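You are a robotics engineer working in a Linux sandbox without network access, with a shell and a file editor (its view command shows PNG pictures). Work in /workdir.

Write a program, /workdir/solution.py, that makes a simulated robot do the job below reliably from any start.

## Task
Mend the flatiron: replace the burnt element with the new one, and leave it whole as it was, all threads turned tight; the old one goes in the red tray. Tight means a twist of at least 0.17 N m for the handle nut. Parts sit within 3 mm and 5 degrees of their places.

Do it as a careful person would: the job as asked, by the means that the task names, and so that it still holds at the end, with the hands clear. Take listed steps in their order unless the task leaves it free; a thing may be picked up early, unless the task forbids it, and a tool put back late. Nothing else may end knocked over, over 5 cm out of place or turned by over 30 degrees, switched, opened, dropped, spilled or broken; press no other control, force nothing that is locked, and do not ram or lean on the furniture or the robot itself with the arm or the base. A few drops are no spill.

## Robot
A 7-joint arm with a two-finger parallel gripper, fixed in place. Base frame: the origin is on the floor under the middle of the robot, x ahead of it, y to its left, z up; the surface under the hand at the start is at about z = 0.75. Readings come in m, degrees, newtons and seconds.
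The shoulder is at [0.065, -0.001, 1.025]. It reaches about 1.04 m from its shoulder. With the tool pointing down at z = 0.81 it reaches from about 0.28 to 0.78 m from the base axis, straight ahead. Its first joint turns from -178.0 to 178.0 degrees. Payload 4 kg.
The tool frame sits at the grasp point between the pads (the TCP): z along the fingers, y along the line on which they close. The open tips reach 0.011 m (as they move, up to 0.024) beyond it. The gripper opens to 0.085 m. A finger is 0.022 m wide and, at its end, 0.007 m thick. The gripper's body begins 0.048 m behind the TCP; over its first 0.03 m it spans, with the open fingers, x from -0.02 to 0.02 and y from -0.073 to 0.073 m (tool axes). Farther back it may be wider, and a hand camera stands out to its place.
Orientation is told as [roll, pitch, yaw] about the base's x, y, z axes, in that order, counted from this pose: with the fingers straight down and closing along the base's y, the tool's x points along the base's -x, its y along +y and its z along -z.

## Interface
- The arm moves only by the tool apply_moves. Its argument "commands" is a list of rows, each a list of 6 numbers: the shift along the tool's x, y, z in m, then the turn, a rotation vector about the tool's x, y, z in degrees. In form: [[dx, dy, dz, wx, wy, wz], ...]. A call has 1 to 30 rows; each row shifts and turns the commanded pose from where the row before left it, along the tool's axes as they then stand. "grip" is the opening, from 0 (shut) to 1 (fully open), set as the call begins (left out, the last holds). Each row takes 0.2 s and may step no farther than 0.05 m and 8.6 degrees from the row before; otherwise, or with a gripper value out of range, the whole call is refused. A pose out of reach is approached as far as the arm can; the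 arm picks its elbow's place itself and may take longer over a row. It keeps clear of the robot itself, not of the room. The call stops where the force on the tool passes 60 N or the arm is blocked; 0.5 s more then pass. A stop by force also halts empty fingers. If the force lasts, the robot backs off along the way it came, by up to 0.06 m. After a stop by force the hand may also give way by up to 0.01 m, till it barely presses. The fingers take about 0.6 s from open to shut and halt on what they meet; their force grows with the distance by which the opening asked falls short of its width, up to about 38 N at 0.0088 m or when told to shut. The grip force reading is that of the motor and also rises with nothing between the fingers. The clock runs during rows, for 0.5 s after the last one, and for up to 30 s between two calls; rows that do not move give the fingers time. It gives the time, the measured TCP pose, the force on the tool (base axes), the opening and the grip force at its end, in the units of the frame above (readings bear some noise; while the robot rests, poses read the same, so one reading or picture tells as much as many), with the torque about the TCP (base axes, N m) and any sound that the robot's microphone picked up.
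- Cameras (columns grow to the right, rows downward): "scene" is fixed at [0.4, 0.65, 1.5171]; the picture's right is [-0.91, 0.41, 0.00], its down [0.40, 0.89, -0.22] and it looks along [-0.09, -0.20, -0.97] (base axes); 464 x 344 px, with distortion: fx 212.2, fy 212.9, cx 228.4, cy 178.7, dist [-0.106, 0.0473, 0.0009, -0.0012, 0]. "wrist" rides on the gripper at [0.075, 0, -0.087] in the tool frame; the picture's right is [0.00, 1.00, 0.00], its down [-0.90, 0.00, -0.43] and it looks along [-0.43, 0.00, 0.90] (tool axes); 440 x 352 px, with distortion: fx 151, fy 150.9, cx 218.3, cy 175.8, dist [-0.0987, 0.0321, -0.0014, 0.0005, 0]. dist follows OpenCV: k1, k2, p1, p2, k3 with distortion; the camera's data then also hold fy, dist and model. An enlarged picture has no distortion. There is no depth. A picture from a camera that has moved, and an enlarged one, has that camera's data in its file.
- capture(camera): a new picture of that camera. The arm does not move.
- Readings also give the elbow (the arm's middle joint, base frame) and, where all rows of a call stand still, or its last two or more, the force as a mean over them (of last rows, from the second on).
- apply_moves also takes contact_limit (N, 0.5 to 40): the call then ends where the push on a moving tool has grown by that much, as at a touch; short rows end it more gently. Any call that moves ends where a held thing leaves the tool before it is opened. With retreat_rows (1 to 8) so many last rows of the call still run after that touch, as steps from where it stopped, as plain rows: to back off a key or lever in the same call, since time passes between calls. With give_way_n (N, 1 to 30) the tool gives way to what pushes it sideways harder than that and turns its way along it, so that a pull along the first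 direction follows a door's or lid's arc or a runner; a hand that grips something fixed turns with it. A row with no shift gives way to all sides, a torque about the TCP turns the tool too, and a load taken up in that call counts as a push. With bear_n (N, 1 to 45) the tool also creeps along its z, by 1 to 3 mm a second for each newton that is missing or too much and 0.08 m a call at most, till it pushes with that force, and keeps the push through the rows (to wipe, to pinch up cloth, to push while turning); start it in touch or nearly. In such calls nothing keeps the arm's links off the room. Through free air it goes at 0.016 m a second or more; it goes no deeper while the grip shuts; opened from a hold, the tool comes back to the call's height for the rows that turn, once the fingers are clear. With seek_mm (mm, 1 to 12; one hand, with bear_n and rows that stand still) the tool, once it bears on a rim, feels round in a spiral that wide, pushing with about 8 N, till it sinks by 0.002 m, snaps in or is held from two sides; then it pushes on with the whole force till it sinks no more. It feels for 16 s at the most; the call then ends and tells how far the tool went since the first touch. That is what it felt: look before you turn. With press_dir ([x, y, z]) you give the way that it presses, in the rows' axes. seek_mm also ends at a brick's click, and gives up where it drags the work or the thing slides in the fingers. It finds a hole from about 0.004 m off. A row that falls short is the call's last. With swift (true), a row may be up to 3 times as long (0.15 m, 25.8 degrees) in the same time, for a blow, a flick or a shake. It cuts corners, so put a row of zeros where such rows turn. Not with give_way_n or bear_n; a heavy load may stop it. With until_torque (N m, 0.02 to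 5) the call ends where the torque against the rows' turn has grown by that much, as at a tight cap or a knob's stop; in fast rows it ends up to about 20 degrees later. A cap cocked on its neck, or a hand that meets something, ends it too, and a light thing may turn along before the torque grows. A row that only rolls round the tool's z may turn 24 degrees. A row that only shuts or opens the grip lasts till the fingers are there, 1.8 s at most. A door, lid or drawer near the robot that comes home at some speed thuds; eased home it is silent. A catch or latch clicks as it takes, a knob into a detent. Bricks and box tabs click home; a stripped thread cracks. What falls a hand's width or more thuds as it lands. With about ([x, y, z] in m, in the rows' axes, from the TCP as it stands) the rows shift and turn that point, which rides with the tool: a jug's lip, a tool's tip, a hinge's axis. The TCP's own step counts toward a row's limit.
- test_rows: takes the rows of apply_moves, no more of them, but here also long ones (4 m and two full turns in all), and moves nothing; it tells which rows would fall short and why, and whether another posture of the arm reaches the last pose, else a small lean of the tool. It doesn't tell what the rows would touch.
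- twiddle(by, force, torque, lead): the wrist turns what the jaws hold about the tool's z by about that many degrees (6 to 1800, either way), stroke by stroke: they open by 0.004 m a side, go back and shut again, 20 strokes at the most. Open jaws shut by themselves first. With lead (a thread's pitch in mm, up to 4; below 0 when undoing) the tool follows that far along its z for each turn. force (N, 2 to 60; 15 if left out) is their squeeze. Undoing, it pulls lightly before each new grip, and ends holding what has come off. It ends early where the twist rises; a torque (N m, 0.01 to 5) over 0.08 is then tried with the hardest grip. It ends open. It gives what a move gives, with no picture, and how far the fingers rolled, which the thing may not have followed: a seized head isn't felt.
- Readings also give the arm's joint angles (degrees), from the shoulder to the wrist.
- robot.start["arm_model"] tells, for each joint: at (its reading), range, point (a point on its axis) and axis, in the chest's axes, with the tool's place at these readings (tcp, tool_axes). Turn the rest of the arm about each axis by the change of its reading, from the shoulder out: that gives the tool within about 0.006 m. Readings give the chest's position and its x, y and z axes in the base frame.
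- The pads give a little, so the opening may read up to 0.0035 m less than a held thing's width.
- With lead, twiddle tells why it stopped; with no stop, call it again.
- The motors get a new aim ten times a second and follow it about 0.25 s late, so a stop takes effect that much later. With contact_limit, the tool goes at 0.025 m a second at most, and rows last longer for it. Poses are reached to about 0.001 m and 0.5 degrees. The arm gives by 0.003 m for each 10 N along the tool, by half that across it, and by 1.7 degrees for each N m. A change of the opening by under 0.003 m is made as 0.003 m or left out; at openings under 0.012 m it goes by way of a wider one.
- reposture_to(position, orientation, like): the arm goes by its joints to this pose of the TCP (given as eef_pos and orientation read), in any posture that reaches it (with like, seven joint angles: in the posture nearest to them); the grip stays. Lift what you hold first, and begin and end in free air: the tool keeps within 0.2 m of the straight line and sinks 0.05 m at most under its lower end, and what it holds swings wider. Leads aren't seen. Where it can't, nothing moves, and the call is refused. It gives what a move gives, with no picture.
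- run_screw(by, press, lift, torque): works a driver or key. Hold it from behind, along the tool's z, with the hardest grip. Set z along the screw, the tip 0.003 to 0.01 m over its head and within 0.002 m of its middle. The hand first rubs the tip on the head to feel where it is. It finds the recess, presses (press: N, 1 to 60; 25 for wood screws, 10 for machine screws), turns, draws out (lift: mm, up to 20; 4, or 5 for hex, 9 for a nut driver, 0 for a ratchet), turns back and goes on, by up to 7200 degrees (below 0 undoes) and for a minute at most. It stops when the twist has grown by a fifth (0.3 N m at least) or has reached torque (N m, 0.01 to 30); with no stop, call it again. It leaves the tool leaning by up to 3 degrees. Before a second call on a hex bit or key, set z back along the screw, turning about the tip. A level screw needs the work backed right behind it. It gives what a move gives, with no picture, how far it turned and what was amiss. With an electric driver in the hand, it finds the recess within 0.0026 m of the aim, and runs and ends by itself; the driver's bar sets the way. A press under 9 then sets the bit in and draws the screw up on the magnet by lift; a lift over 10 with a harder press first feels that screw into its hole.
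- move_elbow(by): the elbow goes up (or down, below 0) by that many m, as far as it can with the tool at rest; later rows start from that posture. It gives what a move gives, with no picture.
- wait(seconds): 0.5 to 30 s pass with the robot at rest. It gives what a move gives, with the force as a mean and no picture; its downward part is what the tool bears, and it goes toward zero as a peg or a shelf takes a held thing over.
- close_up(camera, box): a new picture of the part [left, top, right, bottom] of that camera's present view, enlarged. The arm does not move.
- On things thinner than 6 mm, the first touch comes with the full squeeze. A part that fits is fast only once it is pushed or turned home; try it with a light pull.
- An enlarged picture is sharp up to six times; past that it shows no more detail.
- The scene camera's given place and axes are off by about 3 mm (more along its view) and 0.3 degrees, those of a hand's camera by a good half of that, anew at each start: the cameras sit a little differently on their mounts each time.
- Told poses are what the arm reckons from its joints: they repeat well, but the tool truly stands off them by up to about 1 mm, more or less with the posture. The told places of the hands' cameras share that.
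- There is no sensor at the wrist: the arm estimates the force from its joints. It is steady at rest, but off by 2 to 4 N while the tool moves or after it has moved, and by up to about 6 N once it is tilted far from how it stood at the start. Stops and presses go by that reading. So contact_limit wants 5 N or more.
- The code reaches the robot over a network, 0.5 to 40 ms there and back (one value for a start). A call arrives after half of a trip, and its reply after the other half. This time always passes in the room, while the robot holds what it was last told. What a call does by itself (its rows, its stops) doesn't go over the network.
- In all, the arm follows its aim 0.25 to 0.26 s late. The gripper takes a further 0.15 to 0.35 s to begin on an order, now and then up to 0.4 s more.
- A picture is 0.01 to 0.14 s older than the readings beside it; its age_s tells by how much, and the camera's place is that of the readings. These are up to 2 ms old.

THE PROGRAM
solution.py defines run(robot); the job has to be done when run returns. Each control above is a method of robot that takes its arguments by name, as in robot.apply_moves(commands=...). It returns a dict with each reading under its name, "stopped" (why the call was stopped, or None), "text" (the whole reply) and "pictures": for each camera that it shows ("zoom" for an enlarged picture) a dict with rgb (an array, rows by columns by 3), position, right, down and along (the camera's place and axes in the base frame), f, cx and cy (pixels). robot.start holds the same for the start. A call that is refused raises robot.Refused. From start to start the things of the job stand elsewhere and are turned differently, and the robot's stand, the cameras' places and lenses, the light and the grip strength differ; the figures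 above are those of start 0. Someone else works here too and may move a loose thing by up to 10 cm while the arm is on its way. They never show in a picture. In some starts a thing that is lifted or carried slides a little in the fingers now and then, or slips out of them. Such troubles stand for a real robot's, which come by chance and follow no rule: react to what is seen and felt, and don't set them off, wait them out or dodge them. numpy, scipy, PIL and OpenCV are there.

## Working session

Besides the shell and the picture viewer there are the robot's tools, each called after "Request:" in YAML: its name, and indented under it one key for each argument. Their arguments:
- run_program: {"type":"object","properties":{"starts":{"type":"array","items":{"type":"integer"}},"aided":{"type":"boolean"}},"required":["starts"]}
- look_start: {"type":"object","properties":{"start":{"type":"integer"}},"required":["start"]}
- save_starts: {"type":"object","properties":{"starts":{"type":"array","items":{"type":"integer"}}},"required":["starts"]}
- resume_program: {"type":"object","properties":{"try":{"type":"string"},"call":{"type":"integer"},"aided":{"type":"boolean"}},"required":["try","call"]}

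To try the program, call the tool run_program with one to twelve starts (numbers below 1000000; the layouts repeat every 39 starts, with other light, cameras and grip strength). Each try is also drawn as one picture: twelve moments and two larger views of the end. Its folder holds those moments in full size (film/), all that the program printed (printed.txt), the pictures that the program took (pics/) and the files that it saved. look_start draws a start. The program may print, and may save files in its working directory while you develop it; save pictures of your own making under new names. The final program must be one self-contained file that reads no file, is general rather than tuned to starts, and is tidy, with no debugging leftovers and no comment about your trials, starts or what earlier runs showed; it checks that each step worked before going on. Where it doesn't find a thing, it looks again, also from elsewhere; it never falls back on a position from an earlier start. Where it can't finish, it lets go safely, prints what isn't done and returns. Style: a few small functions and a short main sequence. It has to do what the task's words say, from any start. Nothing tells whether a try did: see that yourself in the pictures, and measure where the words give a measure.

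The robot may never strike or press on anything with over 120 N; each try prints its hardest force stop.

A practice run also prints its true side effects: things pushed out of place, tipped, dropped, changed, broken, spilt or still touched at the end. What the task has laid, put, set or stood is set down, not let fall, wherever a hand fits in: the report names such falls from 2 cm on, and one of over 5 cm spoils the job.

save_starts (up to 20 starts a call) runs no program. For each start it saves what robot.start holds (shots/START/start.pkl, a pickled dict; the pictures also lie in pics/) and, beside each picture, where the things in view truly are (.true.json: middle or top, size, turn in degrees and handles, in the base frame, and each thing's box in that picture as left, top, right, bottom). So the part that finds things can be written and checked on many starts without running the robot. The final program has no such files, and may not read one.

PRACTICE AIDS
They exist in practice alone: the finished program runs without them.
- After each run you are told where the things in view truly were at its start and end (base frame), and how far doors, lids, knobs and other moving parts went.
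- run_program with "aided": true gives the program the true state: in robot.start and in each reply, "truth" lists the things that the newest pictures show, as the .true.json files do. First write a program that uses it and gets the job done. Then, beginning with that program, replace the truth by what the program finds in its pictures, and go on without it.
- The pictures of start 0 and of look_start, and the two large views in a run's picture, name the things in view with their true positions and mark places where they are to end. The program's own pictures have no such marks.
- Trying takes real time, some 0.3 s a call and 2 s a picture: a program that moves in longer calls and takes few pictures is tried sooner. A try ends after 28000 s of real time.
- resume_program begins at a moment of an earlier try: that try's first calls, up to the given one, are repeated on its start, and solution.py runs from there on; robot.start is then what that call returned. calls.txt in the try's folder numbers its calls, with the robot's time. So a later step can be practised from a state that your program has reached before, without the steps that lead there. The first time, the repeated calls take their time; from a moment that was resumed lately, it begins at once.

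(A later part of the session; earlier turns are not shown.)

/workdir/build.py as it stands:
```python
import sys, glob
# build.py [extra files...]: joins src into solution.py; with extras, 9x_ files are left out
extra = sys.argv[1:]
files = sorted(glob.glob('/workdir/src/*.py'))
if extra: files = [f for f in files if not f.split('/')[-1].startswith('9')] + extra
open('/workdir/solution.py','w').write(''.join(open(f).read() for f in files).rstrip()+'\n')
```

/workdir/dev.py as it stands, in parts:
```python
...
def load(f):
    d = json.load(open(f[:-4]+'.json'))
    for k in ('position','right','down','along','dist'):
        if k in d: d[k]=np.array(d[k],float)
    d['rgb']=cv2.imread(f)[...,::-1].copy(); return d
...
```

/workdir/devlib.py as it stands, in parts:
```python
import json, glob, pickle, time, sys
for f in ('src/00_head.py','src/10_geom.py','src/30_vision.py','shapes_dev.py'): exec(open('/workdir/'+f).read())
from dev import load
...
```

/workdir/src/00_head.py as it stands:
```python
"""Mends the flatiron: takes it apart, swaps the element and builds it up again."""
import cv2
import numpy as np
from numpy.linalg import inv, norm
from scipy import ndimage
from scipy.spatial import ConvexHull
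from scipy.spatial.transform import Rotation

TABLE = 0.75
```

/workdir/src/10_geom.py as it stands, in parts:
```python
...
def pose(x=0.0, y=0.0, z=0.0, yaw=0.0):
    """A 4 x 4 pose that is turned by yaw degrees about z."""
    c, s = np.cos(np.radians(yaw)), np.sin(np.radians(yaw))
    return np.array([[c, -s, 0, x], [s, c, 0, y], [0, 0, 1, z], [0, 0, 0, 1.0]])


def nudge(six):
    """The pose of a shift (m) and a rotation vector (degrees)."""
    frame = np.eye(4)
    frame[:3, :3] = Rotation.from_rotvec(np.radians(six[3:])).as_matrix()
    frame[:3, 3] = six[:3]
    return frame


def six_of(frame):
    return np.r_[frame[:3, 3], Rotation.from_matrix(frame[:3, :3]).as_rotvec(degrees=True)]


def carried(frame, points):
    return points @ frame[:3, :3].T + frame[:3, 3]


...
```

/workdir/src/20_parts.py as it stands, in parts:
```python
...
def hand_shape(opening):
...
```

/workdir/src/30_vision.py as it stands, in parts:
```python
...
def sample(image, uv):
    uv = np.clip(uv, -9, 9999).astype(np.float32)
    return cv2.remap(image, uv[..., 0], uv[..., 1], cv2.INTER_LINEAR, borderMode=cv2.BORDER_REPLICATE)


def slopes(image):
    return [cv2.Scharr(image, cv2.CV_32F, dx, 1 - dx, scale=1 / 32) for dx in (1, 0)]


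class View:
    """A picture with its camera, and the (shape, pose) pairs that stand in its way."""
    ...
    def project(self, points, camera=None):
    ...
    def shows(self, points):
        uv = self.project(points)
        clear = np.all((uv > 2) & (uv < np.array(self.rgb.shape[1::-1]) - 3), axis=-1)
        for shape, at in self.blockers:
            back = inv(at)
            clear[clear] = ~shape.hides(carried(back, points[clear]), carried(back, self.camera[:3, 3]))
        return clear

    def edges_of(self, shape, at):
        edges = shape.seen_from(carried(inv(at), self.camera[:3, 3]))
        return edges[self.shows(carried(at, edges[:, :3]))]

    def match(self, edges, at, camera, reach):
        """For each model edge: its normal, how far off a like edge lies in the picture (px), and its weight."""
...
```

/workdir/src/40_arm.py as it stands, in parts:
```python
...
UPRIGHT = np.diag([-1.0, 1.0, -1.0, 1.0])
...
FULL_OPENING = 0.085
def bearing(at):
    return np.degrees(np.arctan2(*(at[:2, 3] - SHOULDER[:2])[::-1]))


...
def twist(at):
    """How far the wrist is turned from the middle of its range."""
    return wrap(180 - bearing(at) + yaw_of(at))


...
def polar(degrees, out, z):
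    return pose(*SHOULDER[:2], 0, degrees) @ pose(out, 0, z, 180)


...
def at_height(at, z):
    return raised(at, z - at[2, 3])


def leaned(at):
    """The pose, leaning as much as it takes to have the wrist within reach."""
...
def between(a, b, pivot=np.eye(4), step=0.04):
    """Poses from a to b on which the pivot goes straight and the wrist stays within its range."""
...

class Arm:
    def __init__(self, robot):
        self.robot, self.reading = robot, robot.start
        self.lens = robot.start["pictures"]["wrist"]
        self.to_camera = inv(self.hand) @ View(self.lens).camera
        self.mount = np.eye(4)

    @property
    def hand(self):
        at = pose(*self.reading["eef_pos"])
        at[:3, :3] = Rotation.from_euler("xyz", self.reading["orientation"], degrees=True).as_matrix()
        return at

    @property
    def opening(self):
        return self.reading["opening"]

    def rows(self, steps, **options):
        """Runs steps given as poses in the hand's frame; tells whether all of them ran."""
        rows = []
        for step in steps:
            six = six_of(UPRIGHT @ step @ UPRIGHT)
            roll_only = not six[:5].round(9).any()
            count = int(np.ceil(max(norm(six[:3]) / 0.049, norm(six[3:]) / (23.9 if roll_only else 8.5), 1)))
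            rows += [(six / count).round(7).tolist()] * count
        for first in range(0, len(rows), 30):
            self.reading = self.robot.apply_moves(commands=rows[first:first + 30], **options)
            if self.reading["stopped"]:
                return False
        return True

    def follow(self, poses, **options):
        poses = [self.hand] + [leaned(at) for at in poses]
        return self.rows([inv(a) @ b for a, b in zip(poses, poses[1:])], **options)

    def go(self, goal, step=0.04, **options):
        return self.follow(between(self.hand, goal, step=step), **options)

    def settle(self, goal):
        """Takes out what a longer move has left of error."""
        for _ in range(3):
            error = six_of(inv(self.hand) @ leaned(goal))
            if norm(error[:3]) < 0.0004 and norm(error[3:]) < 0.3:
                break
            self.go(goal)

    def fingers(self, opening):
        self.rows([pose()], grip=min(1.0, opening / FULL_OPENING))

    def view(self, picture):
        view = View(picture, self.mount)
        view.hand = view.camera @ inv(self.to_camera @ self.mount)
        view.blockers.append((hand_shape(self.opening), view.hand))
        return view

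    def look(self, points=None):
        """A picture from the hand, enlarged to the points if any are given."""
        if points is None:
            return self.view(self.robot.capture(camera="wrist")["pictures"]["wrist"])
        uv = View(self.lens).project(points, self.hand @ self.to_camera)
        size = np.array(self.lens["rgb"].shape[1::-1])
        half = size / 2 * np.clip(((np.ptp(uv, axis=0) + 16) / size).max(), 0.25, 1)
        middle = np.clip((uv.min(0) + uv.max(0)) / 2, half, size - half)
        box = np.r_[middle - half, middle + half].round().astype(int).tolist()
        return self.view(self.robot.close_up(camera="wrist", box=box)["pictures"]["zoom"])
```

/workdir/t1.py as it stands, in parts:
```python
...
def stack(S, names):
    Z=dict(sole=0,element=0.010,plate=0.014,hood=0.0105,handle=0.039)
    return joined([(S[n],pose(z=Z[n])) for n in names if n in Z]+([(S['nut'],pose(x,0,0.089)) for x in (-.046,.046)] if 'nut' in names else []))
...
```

View /workdir/view/a.png

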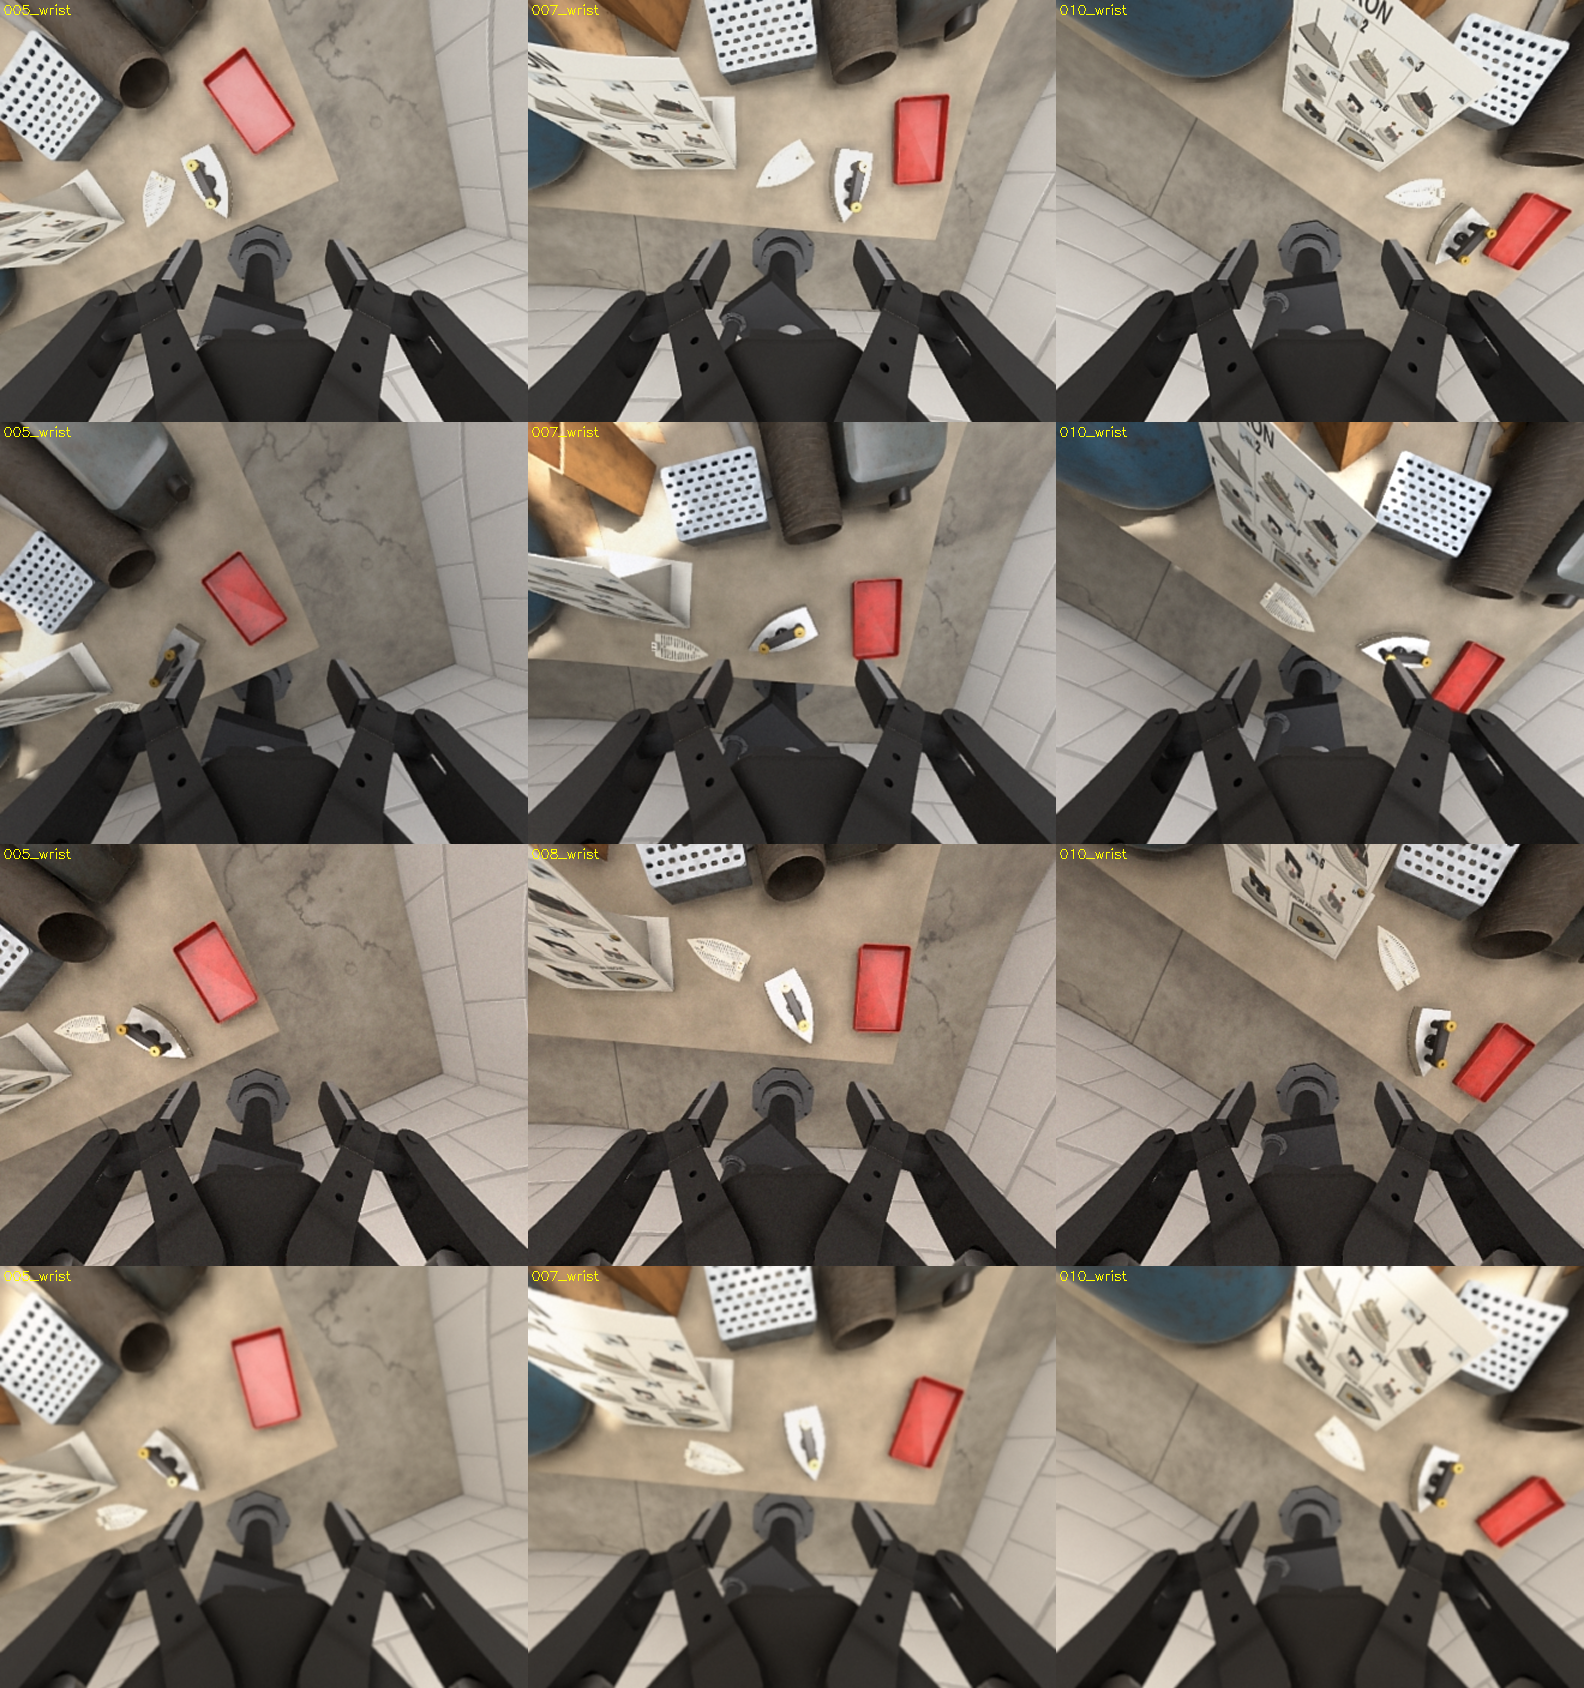

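```bash
cd /workdir && python3 - <<'E'
s=open('src/40_arm.py').read()
s=s[:s.index('class Arm:')]+'''class Arm:
    """The robot, with an estimate of the pose it was last told: the joints stick a little short of that."""

    def __init__(self, robot):
        self.robot, self.reading = robot, robot.start
        self.aim, self.samples = self.hand, 1
        self.lens = robot.start["pictures"]["wrist"]
        self.to_camera = inv(self.hand) @ View(self.lens).camera
        self.mount = np.eye(4)

    @property
    def hand(self):
        at = pose(*self.reading["eef_pos"])
        at[:3, :3] = Rotation.from_euler("xyz", self.reading["orientation"], degrees=True).as_matrix()
        return at

    @property
    def opening(self):
        return self.reading["opening"]

    def take_note(self, reading):
        """Keeps a reply; tells whether the hand got to where it was sent."""
        self.reading = reading
        miss = six_of(inv(self.aim) @ self.hand)
        arrived = not reading["stopped"] and norm(miss[:3]) < 0.006 and norm(miss[3:]) < 2.5
        self.samples = min(self.samples + 1, 4) if arrived and norm(miss[:3]) < 0.002 else 1
        self.aim = self.aim @ nudge(miss / self.samples)
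        return arrived

    def rows(self, steps, **options):
        """Runs steps given as poses in the hand's frame; tells whether all of them ran."""
        rows = []
        for step in steps:
            six = six_of(step).round(8)
            count = int(np.ceil(max(norm(six[:3]) / 0.049, norm(six[3:]) / (8.5 if six[:5].any() else 23.9), 1)))
            rows += [inv(nudge(six * k / count)) @ nudge(six * (k + 1) / count) for k in range(count)]
        for first in range(0, len(rows), 30):
            batch = rows[first:first + 30]
            commands = [six_of(UPRIGHT @ row @ UPRIGHT).round(7).tolist() for row in batch]
            self.aim = reduce(np.matmul, batch, self.aim)
            if not self.take_note(self.robot.apply_moves(commands=commands, **options)):
                return False
        return True

    def follow(self, poses, **options):
        poses = [self.aim] + [leaned(at) for at in poses]
        return self.rows([inv(a) @ b for a, b in zip(poses, poses[1:])], **options)

    def go(self, goal, step=0.04, **options):
        return self.follow(between(self.aim, goal, step=step), **options)

    def swing(self, goal):
        """Goes through free air to a pose and has the elbow up there."""
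        angles = Rotation.from_matrix(goal[:3, :3]).as_euler("xyz", degrees=True)
        try:
            reading = self.robot.reposture_to(position=goal[:3, 3].tolist(), orientation=angles.tolist(),
                                              like=[float(bearing(goal)), 30, 0, 70, 0, 80, float(twist(goal))])
        except self.robot.Refused:
            return self.go(goal)
        self.aim = goal
        return self.take_note(reading)

    def fingers(self, opening):
        self.rows([pose()], grip=min(1.0, opening / FULL_OPENING))

    def look(self, points):
        """A picture from the hand, enlarged to the points."""
        uv = View(self.lens).project(points, self.hand @ self.to_camera)
        size = np.array(self.lens["rgb"].shape[1::-1])
        half = size / 2 * np.clip(((np.ptp(uv, axis=0) + 16) / size).max(), 0.25, 1)
        middle = np.clip((uv.min(0) + uv.max(0)) / 2, half, size - half)
        return self.picture(np.r_[middle - half, middle + half])

    def picture(self, box):
        reply = self.robot.close_up(camera="wrist", box=[int(round(edge)) for edge in box])
        view = View(reply["pictures"]["zoom"], self.mount)
        view.hand = view.camera @ inv(self.to_camera @ self.mount)
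        view.blockers.append((hand_shape(self.opening), view.hand))
        return view


'''
open('src/40_arm.py','w').write(s)
s=open('src/00_head.py').read().replace('import cv2','from functools import reduce\n\nimport cv2',1)
open('src/00_head.py','w').write(s)
E
cat > exp/e3.py <<'E'
import pickle, time, json
def run(robot):
    arm = Arm(robot); T={}
    def note():
        for t in arm.reading.get('truth') or []: T[t['name']]=t
    note()
    h=T.get('iron handle'); az=bearing(pose(*h['centre'])) if h else 45
    arm.go(at_height(arm.hand,1.15))
    for d in sorted((-35,0,35), reverse=bearing(arm.hand)>az):
        g=polar(az+d,0.53,1.15)@nudge(np.r_[0,0,0,0,12,0]); ok=arm.swing(g); arm.picture([80,0,355,220])
        print(ok,arm.reading['clock'],arm.reading['joint angles'][2],end=' | ')
E
python3 build.py exp/e3.py
```

```text
(no output)
```

Request:
run_program:
  starts: [39,40,41,44,47,52,55,59,60,63,71,75]
  aided: true

```text
start 39: the program ran to its end; ended at 11 s after 7 calls; force stops 0; side effects: none; picture: runs/017_start39/film.png
truly, at the start (base frame, m): iron soleplate middle [0.354, 0.307, 0.799], turned -142.0 degrees; iron hood middle [0.354, 0.308, 0.782], turned -142.0 degrees; iron handle middle [0.363, 0.314, 0.814], turned -142.0 degrees; new element middle [0.246, 0.514, 0.76], turned 3.0 degrees; handle nut middle [0.399, 0.342, 0.846], turned -142.0 degrees; handle nut middle [0.326, 0.286, 0.846], turned -142.0 degrees; red tray top [0.553, 0.266, 0.754], turned 134.0 degrees; leaflet middle [0.011, 0.68, 0.874], turned -46.0 degrees
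truly, at the end (base frame, m): iron soleplate middle [0.354, 0.307, 0.799], turned -142.0 degrees; iron hood middle [0.354, 0.308, 0.782], turned -142.0 degrees; iron handle middle [0.363, 0.314, 0.814], turned -142.0 degrees; new element middle [0.246, 0.514, 0.76], turned 3.0 degrees; handle nut middle [0.399, 0.342, 0.846], turned -142.0 degrees; handle nut middle [0.326, 0.286, 0.846], turned -142.0 degrees; red tray top [0.553, 0.266, 0.754], turned 134.0 degrees; red tray middle [0.553, 0.266, 0.764], turned -46.0 degrees
True 6.3 -1.2 | True 8.8 -1.8 | True 11.2 -5.4 |

start 40: the program ran to its end; ended at 13 s after 7 calls; force stops 0; side effects: none; picture: runs/017_start40/film.png
truly, at the start (base frame, m): iron soleplate middle [0.522, 0.309, 0.799], turned -137.0 degrees; iron hood middle [0.523, 0.309, 0.782], turned -137.0 degrees; iron handle middle [0.53, 0.317, 0.814], turned -137.0 degrees; new element middle [0.416, 0.461, 0.76], turned 175.0 degrees; handle nut middle [0.564, 0.348, 0.846], turned -137.0 degrees; handle nut middle [0.497, 0.285, 0.846], turned -137.0 degrees; red tray top [0.747, 0.283, 0.754], turned 145.0 degrees; leaflet middle [0.27, 0.707, 0.874], turned -41.0 degrees
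truly, at the end (base frame, m): iron soleplate middle [0.522, 0.309, 0.799], turned -137.0 degrees; iron hood middle [0.523, 0.309, 0.782], turned -137.0 degrees; iron handle middle [0.53, 0.317, 0.814], turned -137.0 degrees; new element middle [0.416, 0.461, 0.76], turned 175.0 degrees; handle nut middle [0.564, 0.348, 0.846], turned -137.0 degrees; handle nut middle [0.497, 0.285, 0.846], turned -137.0 degrees; red tray top [0.747, 0.283, 0.754], turned 145.0 degrees
True 8.4 -4.7 | True 10.8 -2.1 | True 13.0 -0.2 |

start 41: the program ran to its end; ended at 11 s after 7 calls; force stops 0; side effects: none; picture: runs/017_start41/film.png
truly, at the start (base frame, m): iron soleplate middle [0.336, 0.377, 0.799], turned 165.0 degrees; iron hood middle [0.337, 0.377, 0.782], turned 165.0 degrees; iron handle middle [0.347, 0.374, 0.814], turned 165.0 degrees; new element middle [0.075, 0.528, 0.76], turned -50.0 degrees; handle nut middle [0.391, 0.362, 0.846], turned 165.0 degrees; handle nut middle [0.302, 0.386, 0.846], turned 165.0 degrees; red tray top [0.568, 0.235, 0.754], turned 145.0 degrees
truly, at the end (base frame, m): iron soleplate middle [0.336, 0.377, 0.799], turned 165.0 degrees; iron hood middle [0.337, 0.377, 0.782], turned 165.0 degrees; iron handle middle [0.347, 0.374, 0.814], turned 165.0 degrees; new element middle [0.075, 0.528, 0.76], turned -50.0 degrees; handle nut middle [0.391, 0.362, 0.846], turned 165.0 degrees; handle nut middle [0.302, 0.386, 0.846], turned 165.0 degrees; red tray top [0.568, 0.235, 0.754], turned 145.0 degrees; red tray middle [0.568, 0.235, 0.764], turned -35.0 degrees
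True 6.4 -2.2 | True 8.8 -3.1 | True 11.2 -7.2 |

start 44: the program ran to its end; ended at 13 s after 7 calls; force stops 0; side effects: none; picture: runs/017_start44/film.png
truly, at the start (base frame, m): iron soleplate middle [0.485, 0.429, 0.799], turned -123.0 degrees; iron hood middle [0.485, 0.43, 0.782], turned -123.0 degrees; iron handle middle [0.491, 0.439, 0.814], turned -123.0 degrees; new element middle [0.287, 0.544, 0.76], turned 62.0 degrees; handle nut middle [0.516, 0.477, 0.846], turned -123.0 degrees; handle nut middle [0.466, 0.4, 0.846], turned -123.0 degrees; red tray top [0.662, 0.326, 0.754], turned 139.0 degrees; red tray middle [0.662, 0.326, 0.764], turned -41.0 degrees
truly, at the end (base frame, m): iron soleplate middle [0.485, 0.429, 0.799], turned -123.0 degrees; iron hood middle [0.485, 0.43, 0.782], turned -123.0 degrees; iron handle middle [0.491, 0.439, 0.814], turned -123.0 degrees; new element middle [0.287, 0.544, 0.76], turned 62.0 degrees; handle nut middle [0.516, 0.477, 0.846], turned -123.0 degrees; handle nut middle [0.466, 0.4, 0.846], turned -123.0 degrees; red tray top [0.662, 0.326, 0.754], turned 139.0 degrees
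True 8.6 -0.7 | True 11.1 -0.4 | True 13.4 -4.2 |

start 47: the program ran to its end; ended at 14 s after 7 calls; force stops 0; side effects: none; picture: runs/017_start47/film.png
truly, at the start (base frame, m): iron soleplate middle [0.521, 0.454, 0.799], turned -133.0 degrees; iron hood middle [0.522, 0.454, 0.782], turned -133.0 degrees; iron handle middle [0.529, 0.462, 0.814], turned -133.0 degrees; new element middle [0.288, 0.431, 0.76], turned 148.0 degrees; handle nut middle [0.56, 0.496, 0.846], turned -133.0 degrees; handle nut middle [0.498, 0.428, 0.846], turned -133.0 degrees; red tray top [0.673, 0.26, 0.754], turned 151.0 degrees; red tray middle [0.673, 0.26, 0.764], turned -29.0 degrees
truly, at the end (base frame, m): iron soleplate middle [0.521, 0.454, 0.799], turned -133.0 degrees; iron hood middle [0.522, 0.454, 0.782], turned -133.0 degrees; iron handle middle [0.529, 0.462, 0.814], turned -133.0 degrees; new element middle [0.288, 0.431, 0.76], turned 148.0 degrees; handle nut middle [0.56, 0.496, 0.846], turned -133.0 degrees; handle nut middle [0.498, 0.428, 0.846], turned -133.0 degrees; red tray top [0.673, 0.26, 0.754], turned 151.0 degrees; leaflet middle [0.301, 0.669, 0.874], turned -41.0 degrees
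True 9.4 -7.3 | True 11.8 -2.0 | True 14.1 -2.1 |

start 52: the program ran to its end; ended at 14 s after 7 calls; force stops 0; side effects: none; picture: runs/017_start52/film.png
truly, at the start (base frame, m): iron soleplate middle [0.558, 0.433, 0.799], turned -168.0 degrees; iron hood middle [0.559, 0.433, 0.782], turned -168.0 degrees; iron handle middle [0.569, 0.435, 0.814], turned -168.0 degrees; new element middle [0.377, 0.537, 0.76], turned -51.0 degrees; handle nut middle [0.614, 0.445, 0.846], turned -168.0 degrees; handle nut middle [0.524, 0.426, 0.846], turned -168.0 degrees; red tray top [0.78, 0.327, 0.754], turned 143.0 degrees
truly, at the end (base frame, m): iron soleplate middle [0.558, 0.433, 0.799], turned -168.0 degrees; iron hood middle [0.559, 0.433, 0.782], turned -168.0 degrees; iron handle middle [0.569, 0.435, 0.814], turned -168.0 degrees; new element middle [0.377, 0.537, 0.76], turned -51.0 degrees; handle nut middle [0.614, 0.445, 0.846], turned -168.0 degrees; handle nut middle [0.524, 0.426, 0.846], turned -168.0 degrees; red tray top [0.78, 0.327, 0.754], turned 143.0 degrees
True 9.0 -5.3 | True 11.4 -7.7 | True 14.1 -2.3 |

start 55: the program ran to its end; ended at 12 s after 7 calls; force stops 0; side effects: none; picture: runs/017_start55/film.png
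truly, at the start (base frame, m): iron soleplate middle [0.51, 0.432, 0.799], turned -141.0 degrees; iron hood middle [0.51, 0.432, 0.782], turned -141.0 degrees; iron handle middle [0.518, 0.438, 0.814], turned -141.0 degrees; new element middle [0.282, 0.572, 0.76], turned -43.0 degrees; handle nut middle [0.554, 0.467, 0.846], turned -141.0 degrees; handle nut middle [0.483, 0.41, 0.846], turned -141.0 degrees; red tray top [0.636, 0.321, 0.754], turned 126.0 degrees; leaflet middle [0.276, 0.797, 0.874], turned -45.0 degrees
truly, at the end (base frame, m): iron soleplate middle [0.51, 0.432, 0.799], turned -141.0 degrees; iron hood middle [0.51, 0.432, 0.782], turned -141.0 degrees; iron handle middle [0.518, 0.438, 0.814], turned -141.0 degrees; new element middle [0.282, 0.572, 0.76], turned -43.0 degrees; handle nut middle [0.554, 0.467, 0.846], turned -141.0 degrees; handle nut middle [0.483, 0.41, 0.846], turned -141.0 degrees; red tray top [0.636, 0.321, 0.754], turned 126.0 degrees
True 7.3 -3.9 | True 9.7 -1.4 | True 12.1 -4.5 |

start 59: the program ran to its end; ended at 14 s after 7 calls; force stops 0; side effects: none; picture: runs/017_start59/film.png
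truly, at the start (base frame, m): iron soleplate middle [0.516, 0.267, 0.799], turned -121.0 degrees; iron hood middle [0.516, 0.267, 0.782], turned -121.0 degrees; iron handle middle [0.521, 0.276, 0.814], turned -121.0 degrees; new element middle [0.345, 0.345, 0.76], turned 3.0 degrees; handle nut middle [0.545, 0.316, 0.846], turned -121.0 degrees; handle nut middle [0.498, 0.237, 0.846], turned -121.0 degrees; red tray top [0.716, 0.183, 0.754], turned 113.0 degrees; red tray middle [0.716, 0.183, 0.764], turned -67.0 degrees
truly, at the end (base frame, m): iron soleplate middle [0.516, 0.267, 0.799], turned -121.0 degrees; iron hood middle [0.516, 0.267, 0.782], turned -121.0 degrees; iron handle middle [0.521, 0.276, 0.814], turned -121.0 degrees; new element middle [0.345, 0.345, 0.76], turned 3.0 degrees; handle nut middle [0.545, 0.316, 0.846], turned -121.0 degrees; handle nut middle [0.498, 0.237, 0.846], turned -121.0 degrees; red tray top [0.716, 0.183, 0.754], turned 113.0 degrees; leaflet middle [0.244, 0.608, 0.874], turned -44.0 degrees
True 9.8 -9.2 | True 12.3 -1.2 | True 14.4 -5.9 |

start 60: the program ran to its end; ended at 14 s after 7 calls; force stops 0; side effects: none; picture: runs/017_start60/film.png
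truly, at the start (base frame, m): iron soleplate middle [0.467, 0.237, 0.799], turned -164.0 degrees; iron hood middle [0.468, 0.237, 0.782], turned -164.0 degrees; iron handle middle [0.478, 0.24, 0.814], turned -164.0 degrees; new element middle [0.165, 0.43, 0.76], turned 126.0 degrees; handle nut middle [0.522, 0.253, 0.846], turned -164.0 degrees; handle nut middle [0.434, 0.227, 0.846], turned -164.0 degrees; red tray top [0.707, 0.145, 0.754], turned 136.0 degrees; leaflet middle [0.266, 0.576, 0.874], turned -45.0 degrees; upturned basket middle [0.547, 0.61, 0.786], turned 150.0 degrees; red tray middle [0.707, 0.145, 0.764], turned -44.0 degrees
truly, at the end (base frame, m): iron soleplate middle [0.467, 0.237, 0.799], turned -164.0 degrees; iron hood middle [0.468, 0.237, 0.782], turned -164.0 degrees; iron handle middle [0.478, 0.24, 0.814], turned -164.0 degrees; new element middle [0.165, 0.43, 0.76], turned 126.0 degrees; handle nut middle [0.522, 0.253, 0.846], turned -164.0 degrees; handle nut middle [0.434, 0.227, 0.846], turned -164.0 degrees; red tray top [0.707, 0.145, 0.754], turned 136.0 degrees
True 8.9 -3.5 | True 11.1 -1.6 | True 13.5 -8.0 |

start 63: the program ran to its end; ended at 13 s after 7 calls; force stops 0; side effects: none; picture: runs/017_start63/film.png
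truly, at the start (base frame, m): iron soleplate middle [0.53, 0.304, 0.799], turned -133.0 degrees; iron hood middle [0.53, 0.304, 0.782], turned -133.0 degrees; iron handle middle [0.537, 0.312, 0.814], turned -133.0 degrees; new element middle [0.394, 0.395, 0.76], turned 8.0 degrees; handle nut middle [0.569, 0.345, 0.846], turned -133.0 degrees; handle nut middle [0.506, 0.278, 0.846], turned -133.0 degrees; red tray top [0.662, 0.155, 0.754], turned 129.0 degrees
truly, at the end (base frame, m): iron soleplate middle [0.53, 0.304, 0.799], turned -133.0 degrees; iron hood middle [0.53, 0.304, 0.782], turned -133.0 degrees; iron handle middle [0.537, 0.312, 0.814], turned -133.0 degrees; new element middle [0.394, 0.395, 0.76], turned 8.0 degrees; handle nut middle [0.569, 0.345, 0.846], turned -133.0 degrees; handle nut middle [0.506, 0.278, 0.846], turned -133.0 degrees; red tray top [0.662, 0.155, 0.754], turned 129.0 degrees; red tray middle [0.662, 0.155, 0.764], turned -51.0 degrees
True 8.6 -5.9 | True 10.8 -1.0 | True 13.1 1.3 |

start 71: the program ran to its end; ended at 12 s after 7 calls; force stops 0; side effects: none; picture: runs/017_start71/film.png
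truly, at the start (base frame, m): iron soleplate middle [0.332, 0.306, 0.799], turned -80.0 degrees; iron hood middle [0.331, 0.306, 0.782], turned -80.0 degrees; iron handle middle [0.33, 0.317, 0.814], turned -80.0 degrees; new element middle [0.127, 0.5, 0.76], turned -46.0 degrees; handle nut middle [0.322, 0.362, 0.846], turned -80.0 degrees; handle nut middle [0.337, 0.271, 0.846], turned -80.0 degrees; red tray top [0.544, 0.194, 0.754], turned 142.0 degrees; leaflet middle [0.135, 0.726, 0.874], turned -45.0 degrees
truly, at the end (base frame, m): iron soleplate middle [0.332, 0.306, 0.799], turned -80.0 degrees; iron hood middle [0.331, 0.306, 0.782], turned -80.0 degrees; iron handle middle [0.33, 0.317, 0.814], turned -80.0 degrees; new element middle [0.127, 0.5, 0.76], turned -46.0 degrees; handle nut middle [0.322, 0.362, 0.846], turned -80.0 degrees; handle nut middle [0.337, 0.271, 0.846], turned -80.0 degrees; red tray top [0.544, 0.194, 0.754], turned 142.0 degrees; red tray middle [0.544, 0.194, 0.764], turned -38.0 degrees
True 6.8 -0.5 | True 9.2 -6.2 | True 11.5 -7.6 |

start 75: the program ran to its end; ended at 13 s after 7 calls; force stops 0; side effects: none; picture: runs/017_start75/film.png
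truly, at the start (base frame, m): iron soleplate middle [0.595, 0.304, 0.799], turned -126.0 degrees; iron hood middle [0.596, 0.304, 0.782], turned -126.0 degrees; iron handle middle [0.602, 0.312, 0.814], turned -126.0 degrees; new element middle [0.449, 0.409, 0.76], turned 179.0 degrees; handle nut middle [0.629, 0.35, 0.846], turned -126.0 degrees; handle nut middle [0.575, 0.275, 0.846], turned -126.0 degrees; red tray top [0.823, 0.246, 0.754], turned 130.0 degrees
truly, at the end (base frame, m): iron soleplate middle [0.595, 0.304, 0.799], turned -126.0 degrees; iron hood middle [0.596, 0.304, 0.782], turned -126.0 degrees; iron handle middle [0.602, 0.312, 0.814], turned -126.0 degrees; new element middle [0.449, 0.409, 0.76], turned 179.0 degrees; handle nut middle [0.629, 0.35, 0.846], turned -126.0 degrees; handle nut middle [0.575, 0.275, 0.846], turned -126.0 degrees; red tray top [0.823, 0.246, 0.754], turned 130.0 degrees
True 8.6 -3.2 | True 10.8 -0.4 | True 13.3 -8.1 |
```

```bash
cd /workdir && cat > devlib.py <<'E'
import json, glob, pickle, time, sys, os
for f in sorted(glob.glob('/workdir/src/[0-8]*.py')): exec(compile(open(f).read(), f, 'exec'))
from dev import load
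TO_CAM = np.eye(4); TO_CAM[:3,:3]=np.array([[0,1,0],[0.9028,0,0.43],[0.43,0,-0.9028]]).T; TO_CAM[:3,3]=[-0.075,0,0.0867]
def mkview(f, opening=0.085, mount=np.eye(4)):
    v = View(load(f), mount)
    if 'scene' not in f:
        v.hand = v.camera @ inv(mount) @ inv(TO_CAM); v.blockers=[(hand_shape(opening), v.hand)]
    return v
def layout(s):
    t={}
    for c in ('scene','wrist'):
        for x in json.load(open(f'/workdir/shots/{s%39}/pics/000_{c}.true.json'))['things']: t[x['name']]=x
    h=t['iron handle']; e=t['new element']; r=t['red tray']
    return dict(iron=pose(*h['centre'][:2],TABLE,t['iron hood']['yaw']), element=pose(*e['centre'][:2],TABLE,e['yaw'])@pose(-0.006), tray=pose(*(r.get('top') or r['centre'])[:2],TABLE,r['yaw']+90))
def draw(view, items, sc=2):
    im = cv2.resize(view.rgb[...,::-1].astype(np.uint8), None, fx=sc, fy=sc, interpolation=cv2.INTER_CUBIC)
    for shape, at in items:
        e = view.edges_of(shape, at)
        if not len(e): continue
        n, off, w = view.match(e, at, view.camera, 1.5)
        for (u,v),o,ww in zip(view.project(carried(at,e[:,:3])),off,w):
            cv2.circle(im,(int((u+.5)*sc*16-8),int((v+.5)*sc*16-8)),14,(0,255,0) if ww>0 and abs(o)<1.2 else (0,0,255),-1,cv2.LINE_AA,4)
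    return im
def grid(ims, cols, f='view/a.png'):
    ims=[np.dstack([i]*3) if i.ndim==2 else i for i in ims]; ims=[np.clip(i,0,255).astype(np.uint8) for i in ims]
    H=max(i.shape[0] for i in ims); W=max(i.shape[1] for i in ims)
    ims=[cv2.copyMakeBorder(i,0,H-i.shape[0],0,W-i.shape[1],0) for i in ims]
    while len(ims)%cols: ims.append(np.zeros_like(ims[0]))
    cv2.imwrite(f,np.vstack([np.hstack(ims[i:i+cols]) for i in range(0,len(ims),cols)]))
def mm(a,b): return (six_of(inv(a)@b)*[1e3,1e3,1e3,1,1,1]).round(1)
np.set_printoptions(suppress=True, linewidth=170)
E
cat > t2.py <<'E'
from devlib import *
ims=[]
for s in (39,41,47,59,71):
    vs=[mkview(f) for f in sorted(glob.glob(f'runs/017_start{s}/pics/*zoom.png'))]
    L=layout(s); i,j=np.indices((300,300)); P=np.stack([L['iron'][0,3]-0.65+i*.004,L['iron'][1,3]-0.55+j*.004,0*i+TABLE],-1)
    G=[]
    for v in vs:
        uv=v.project(P); sh=v.shows(P.reshape(-1,3)).reshape(300,300)
        ims.append(sample(v.rgb,uv)[...,::-1]*sh[...,None])
        gx,gy=slopes(sample(v.tone,uv)); g=np.sqrt((gx**2+gy**2).sum(2)); G.append(np.where(sh,g,np.nan))
    ims.append(np.nan_to_num(np.nanmin(G,0),nan=0)*40); ims.append(np.nan_to_num(np.nanmean(G,0),nan=0)*40)
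    print([v.grain for v in vs])
grid(ims,5)
E
python3 t2.py 2>/dev/null
```

```text
[1.2788467407226562, 1.1494399309158325, 0.9874964952468872]
[0.9376308917999268, 1.0758386850357056, 0.8846247792243958]
[1.239558219909668, 1.3770123720169067, 1.3823506832122803]
[0.9938896894454956, 1.3294652700424194, 1.4684206247329712]
[1.17909574508667, 1.2588448524475098, 1.0461030006408691]
```

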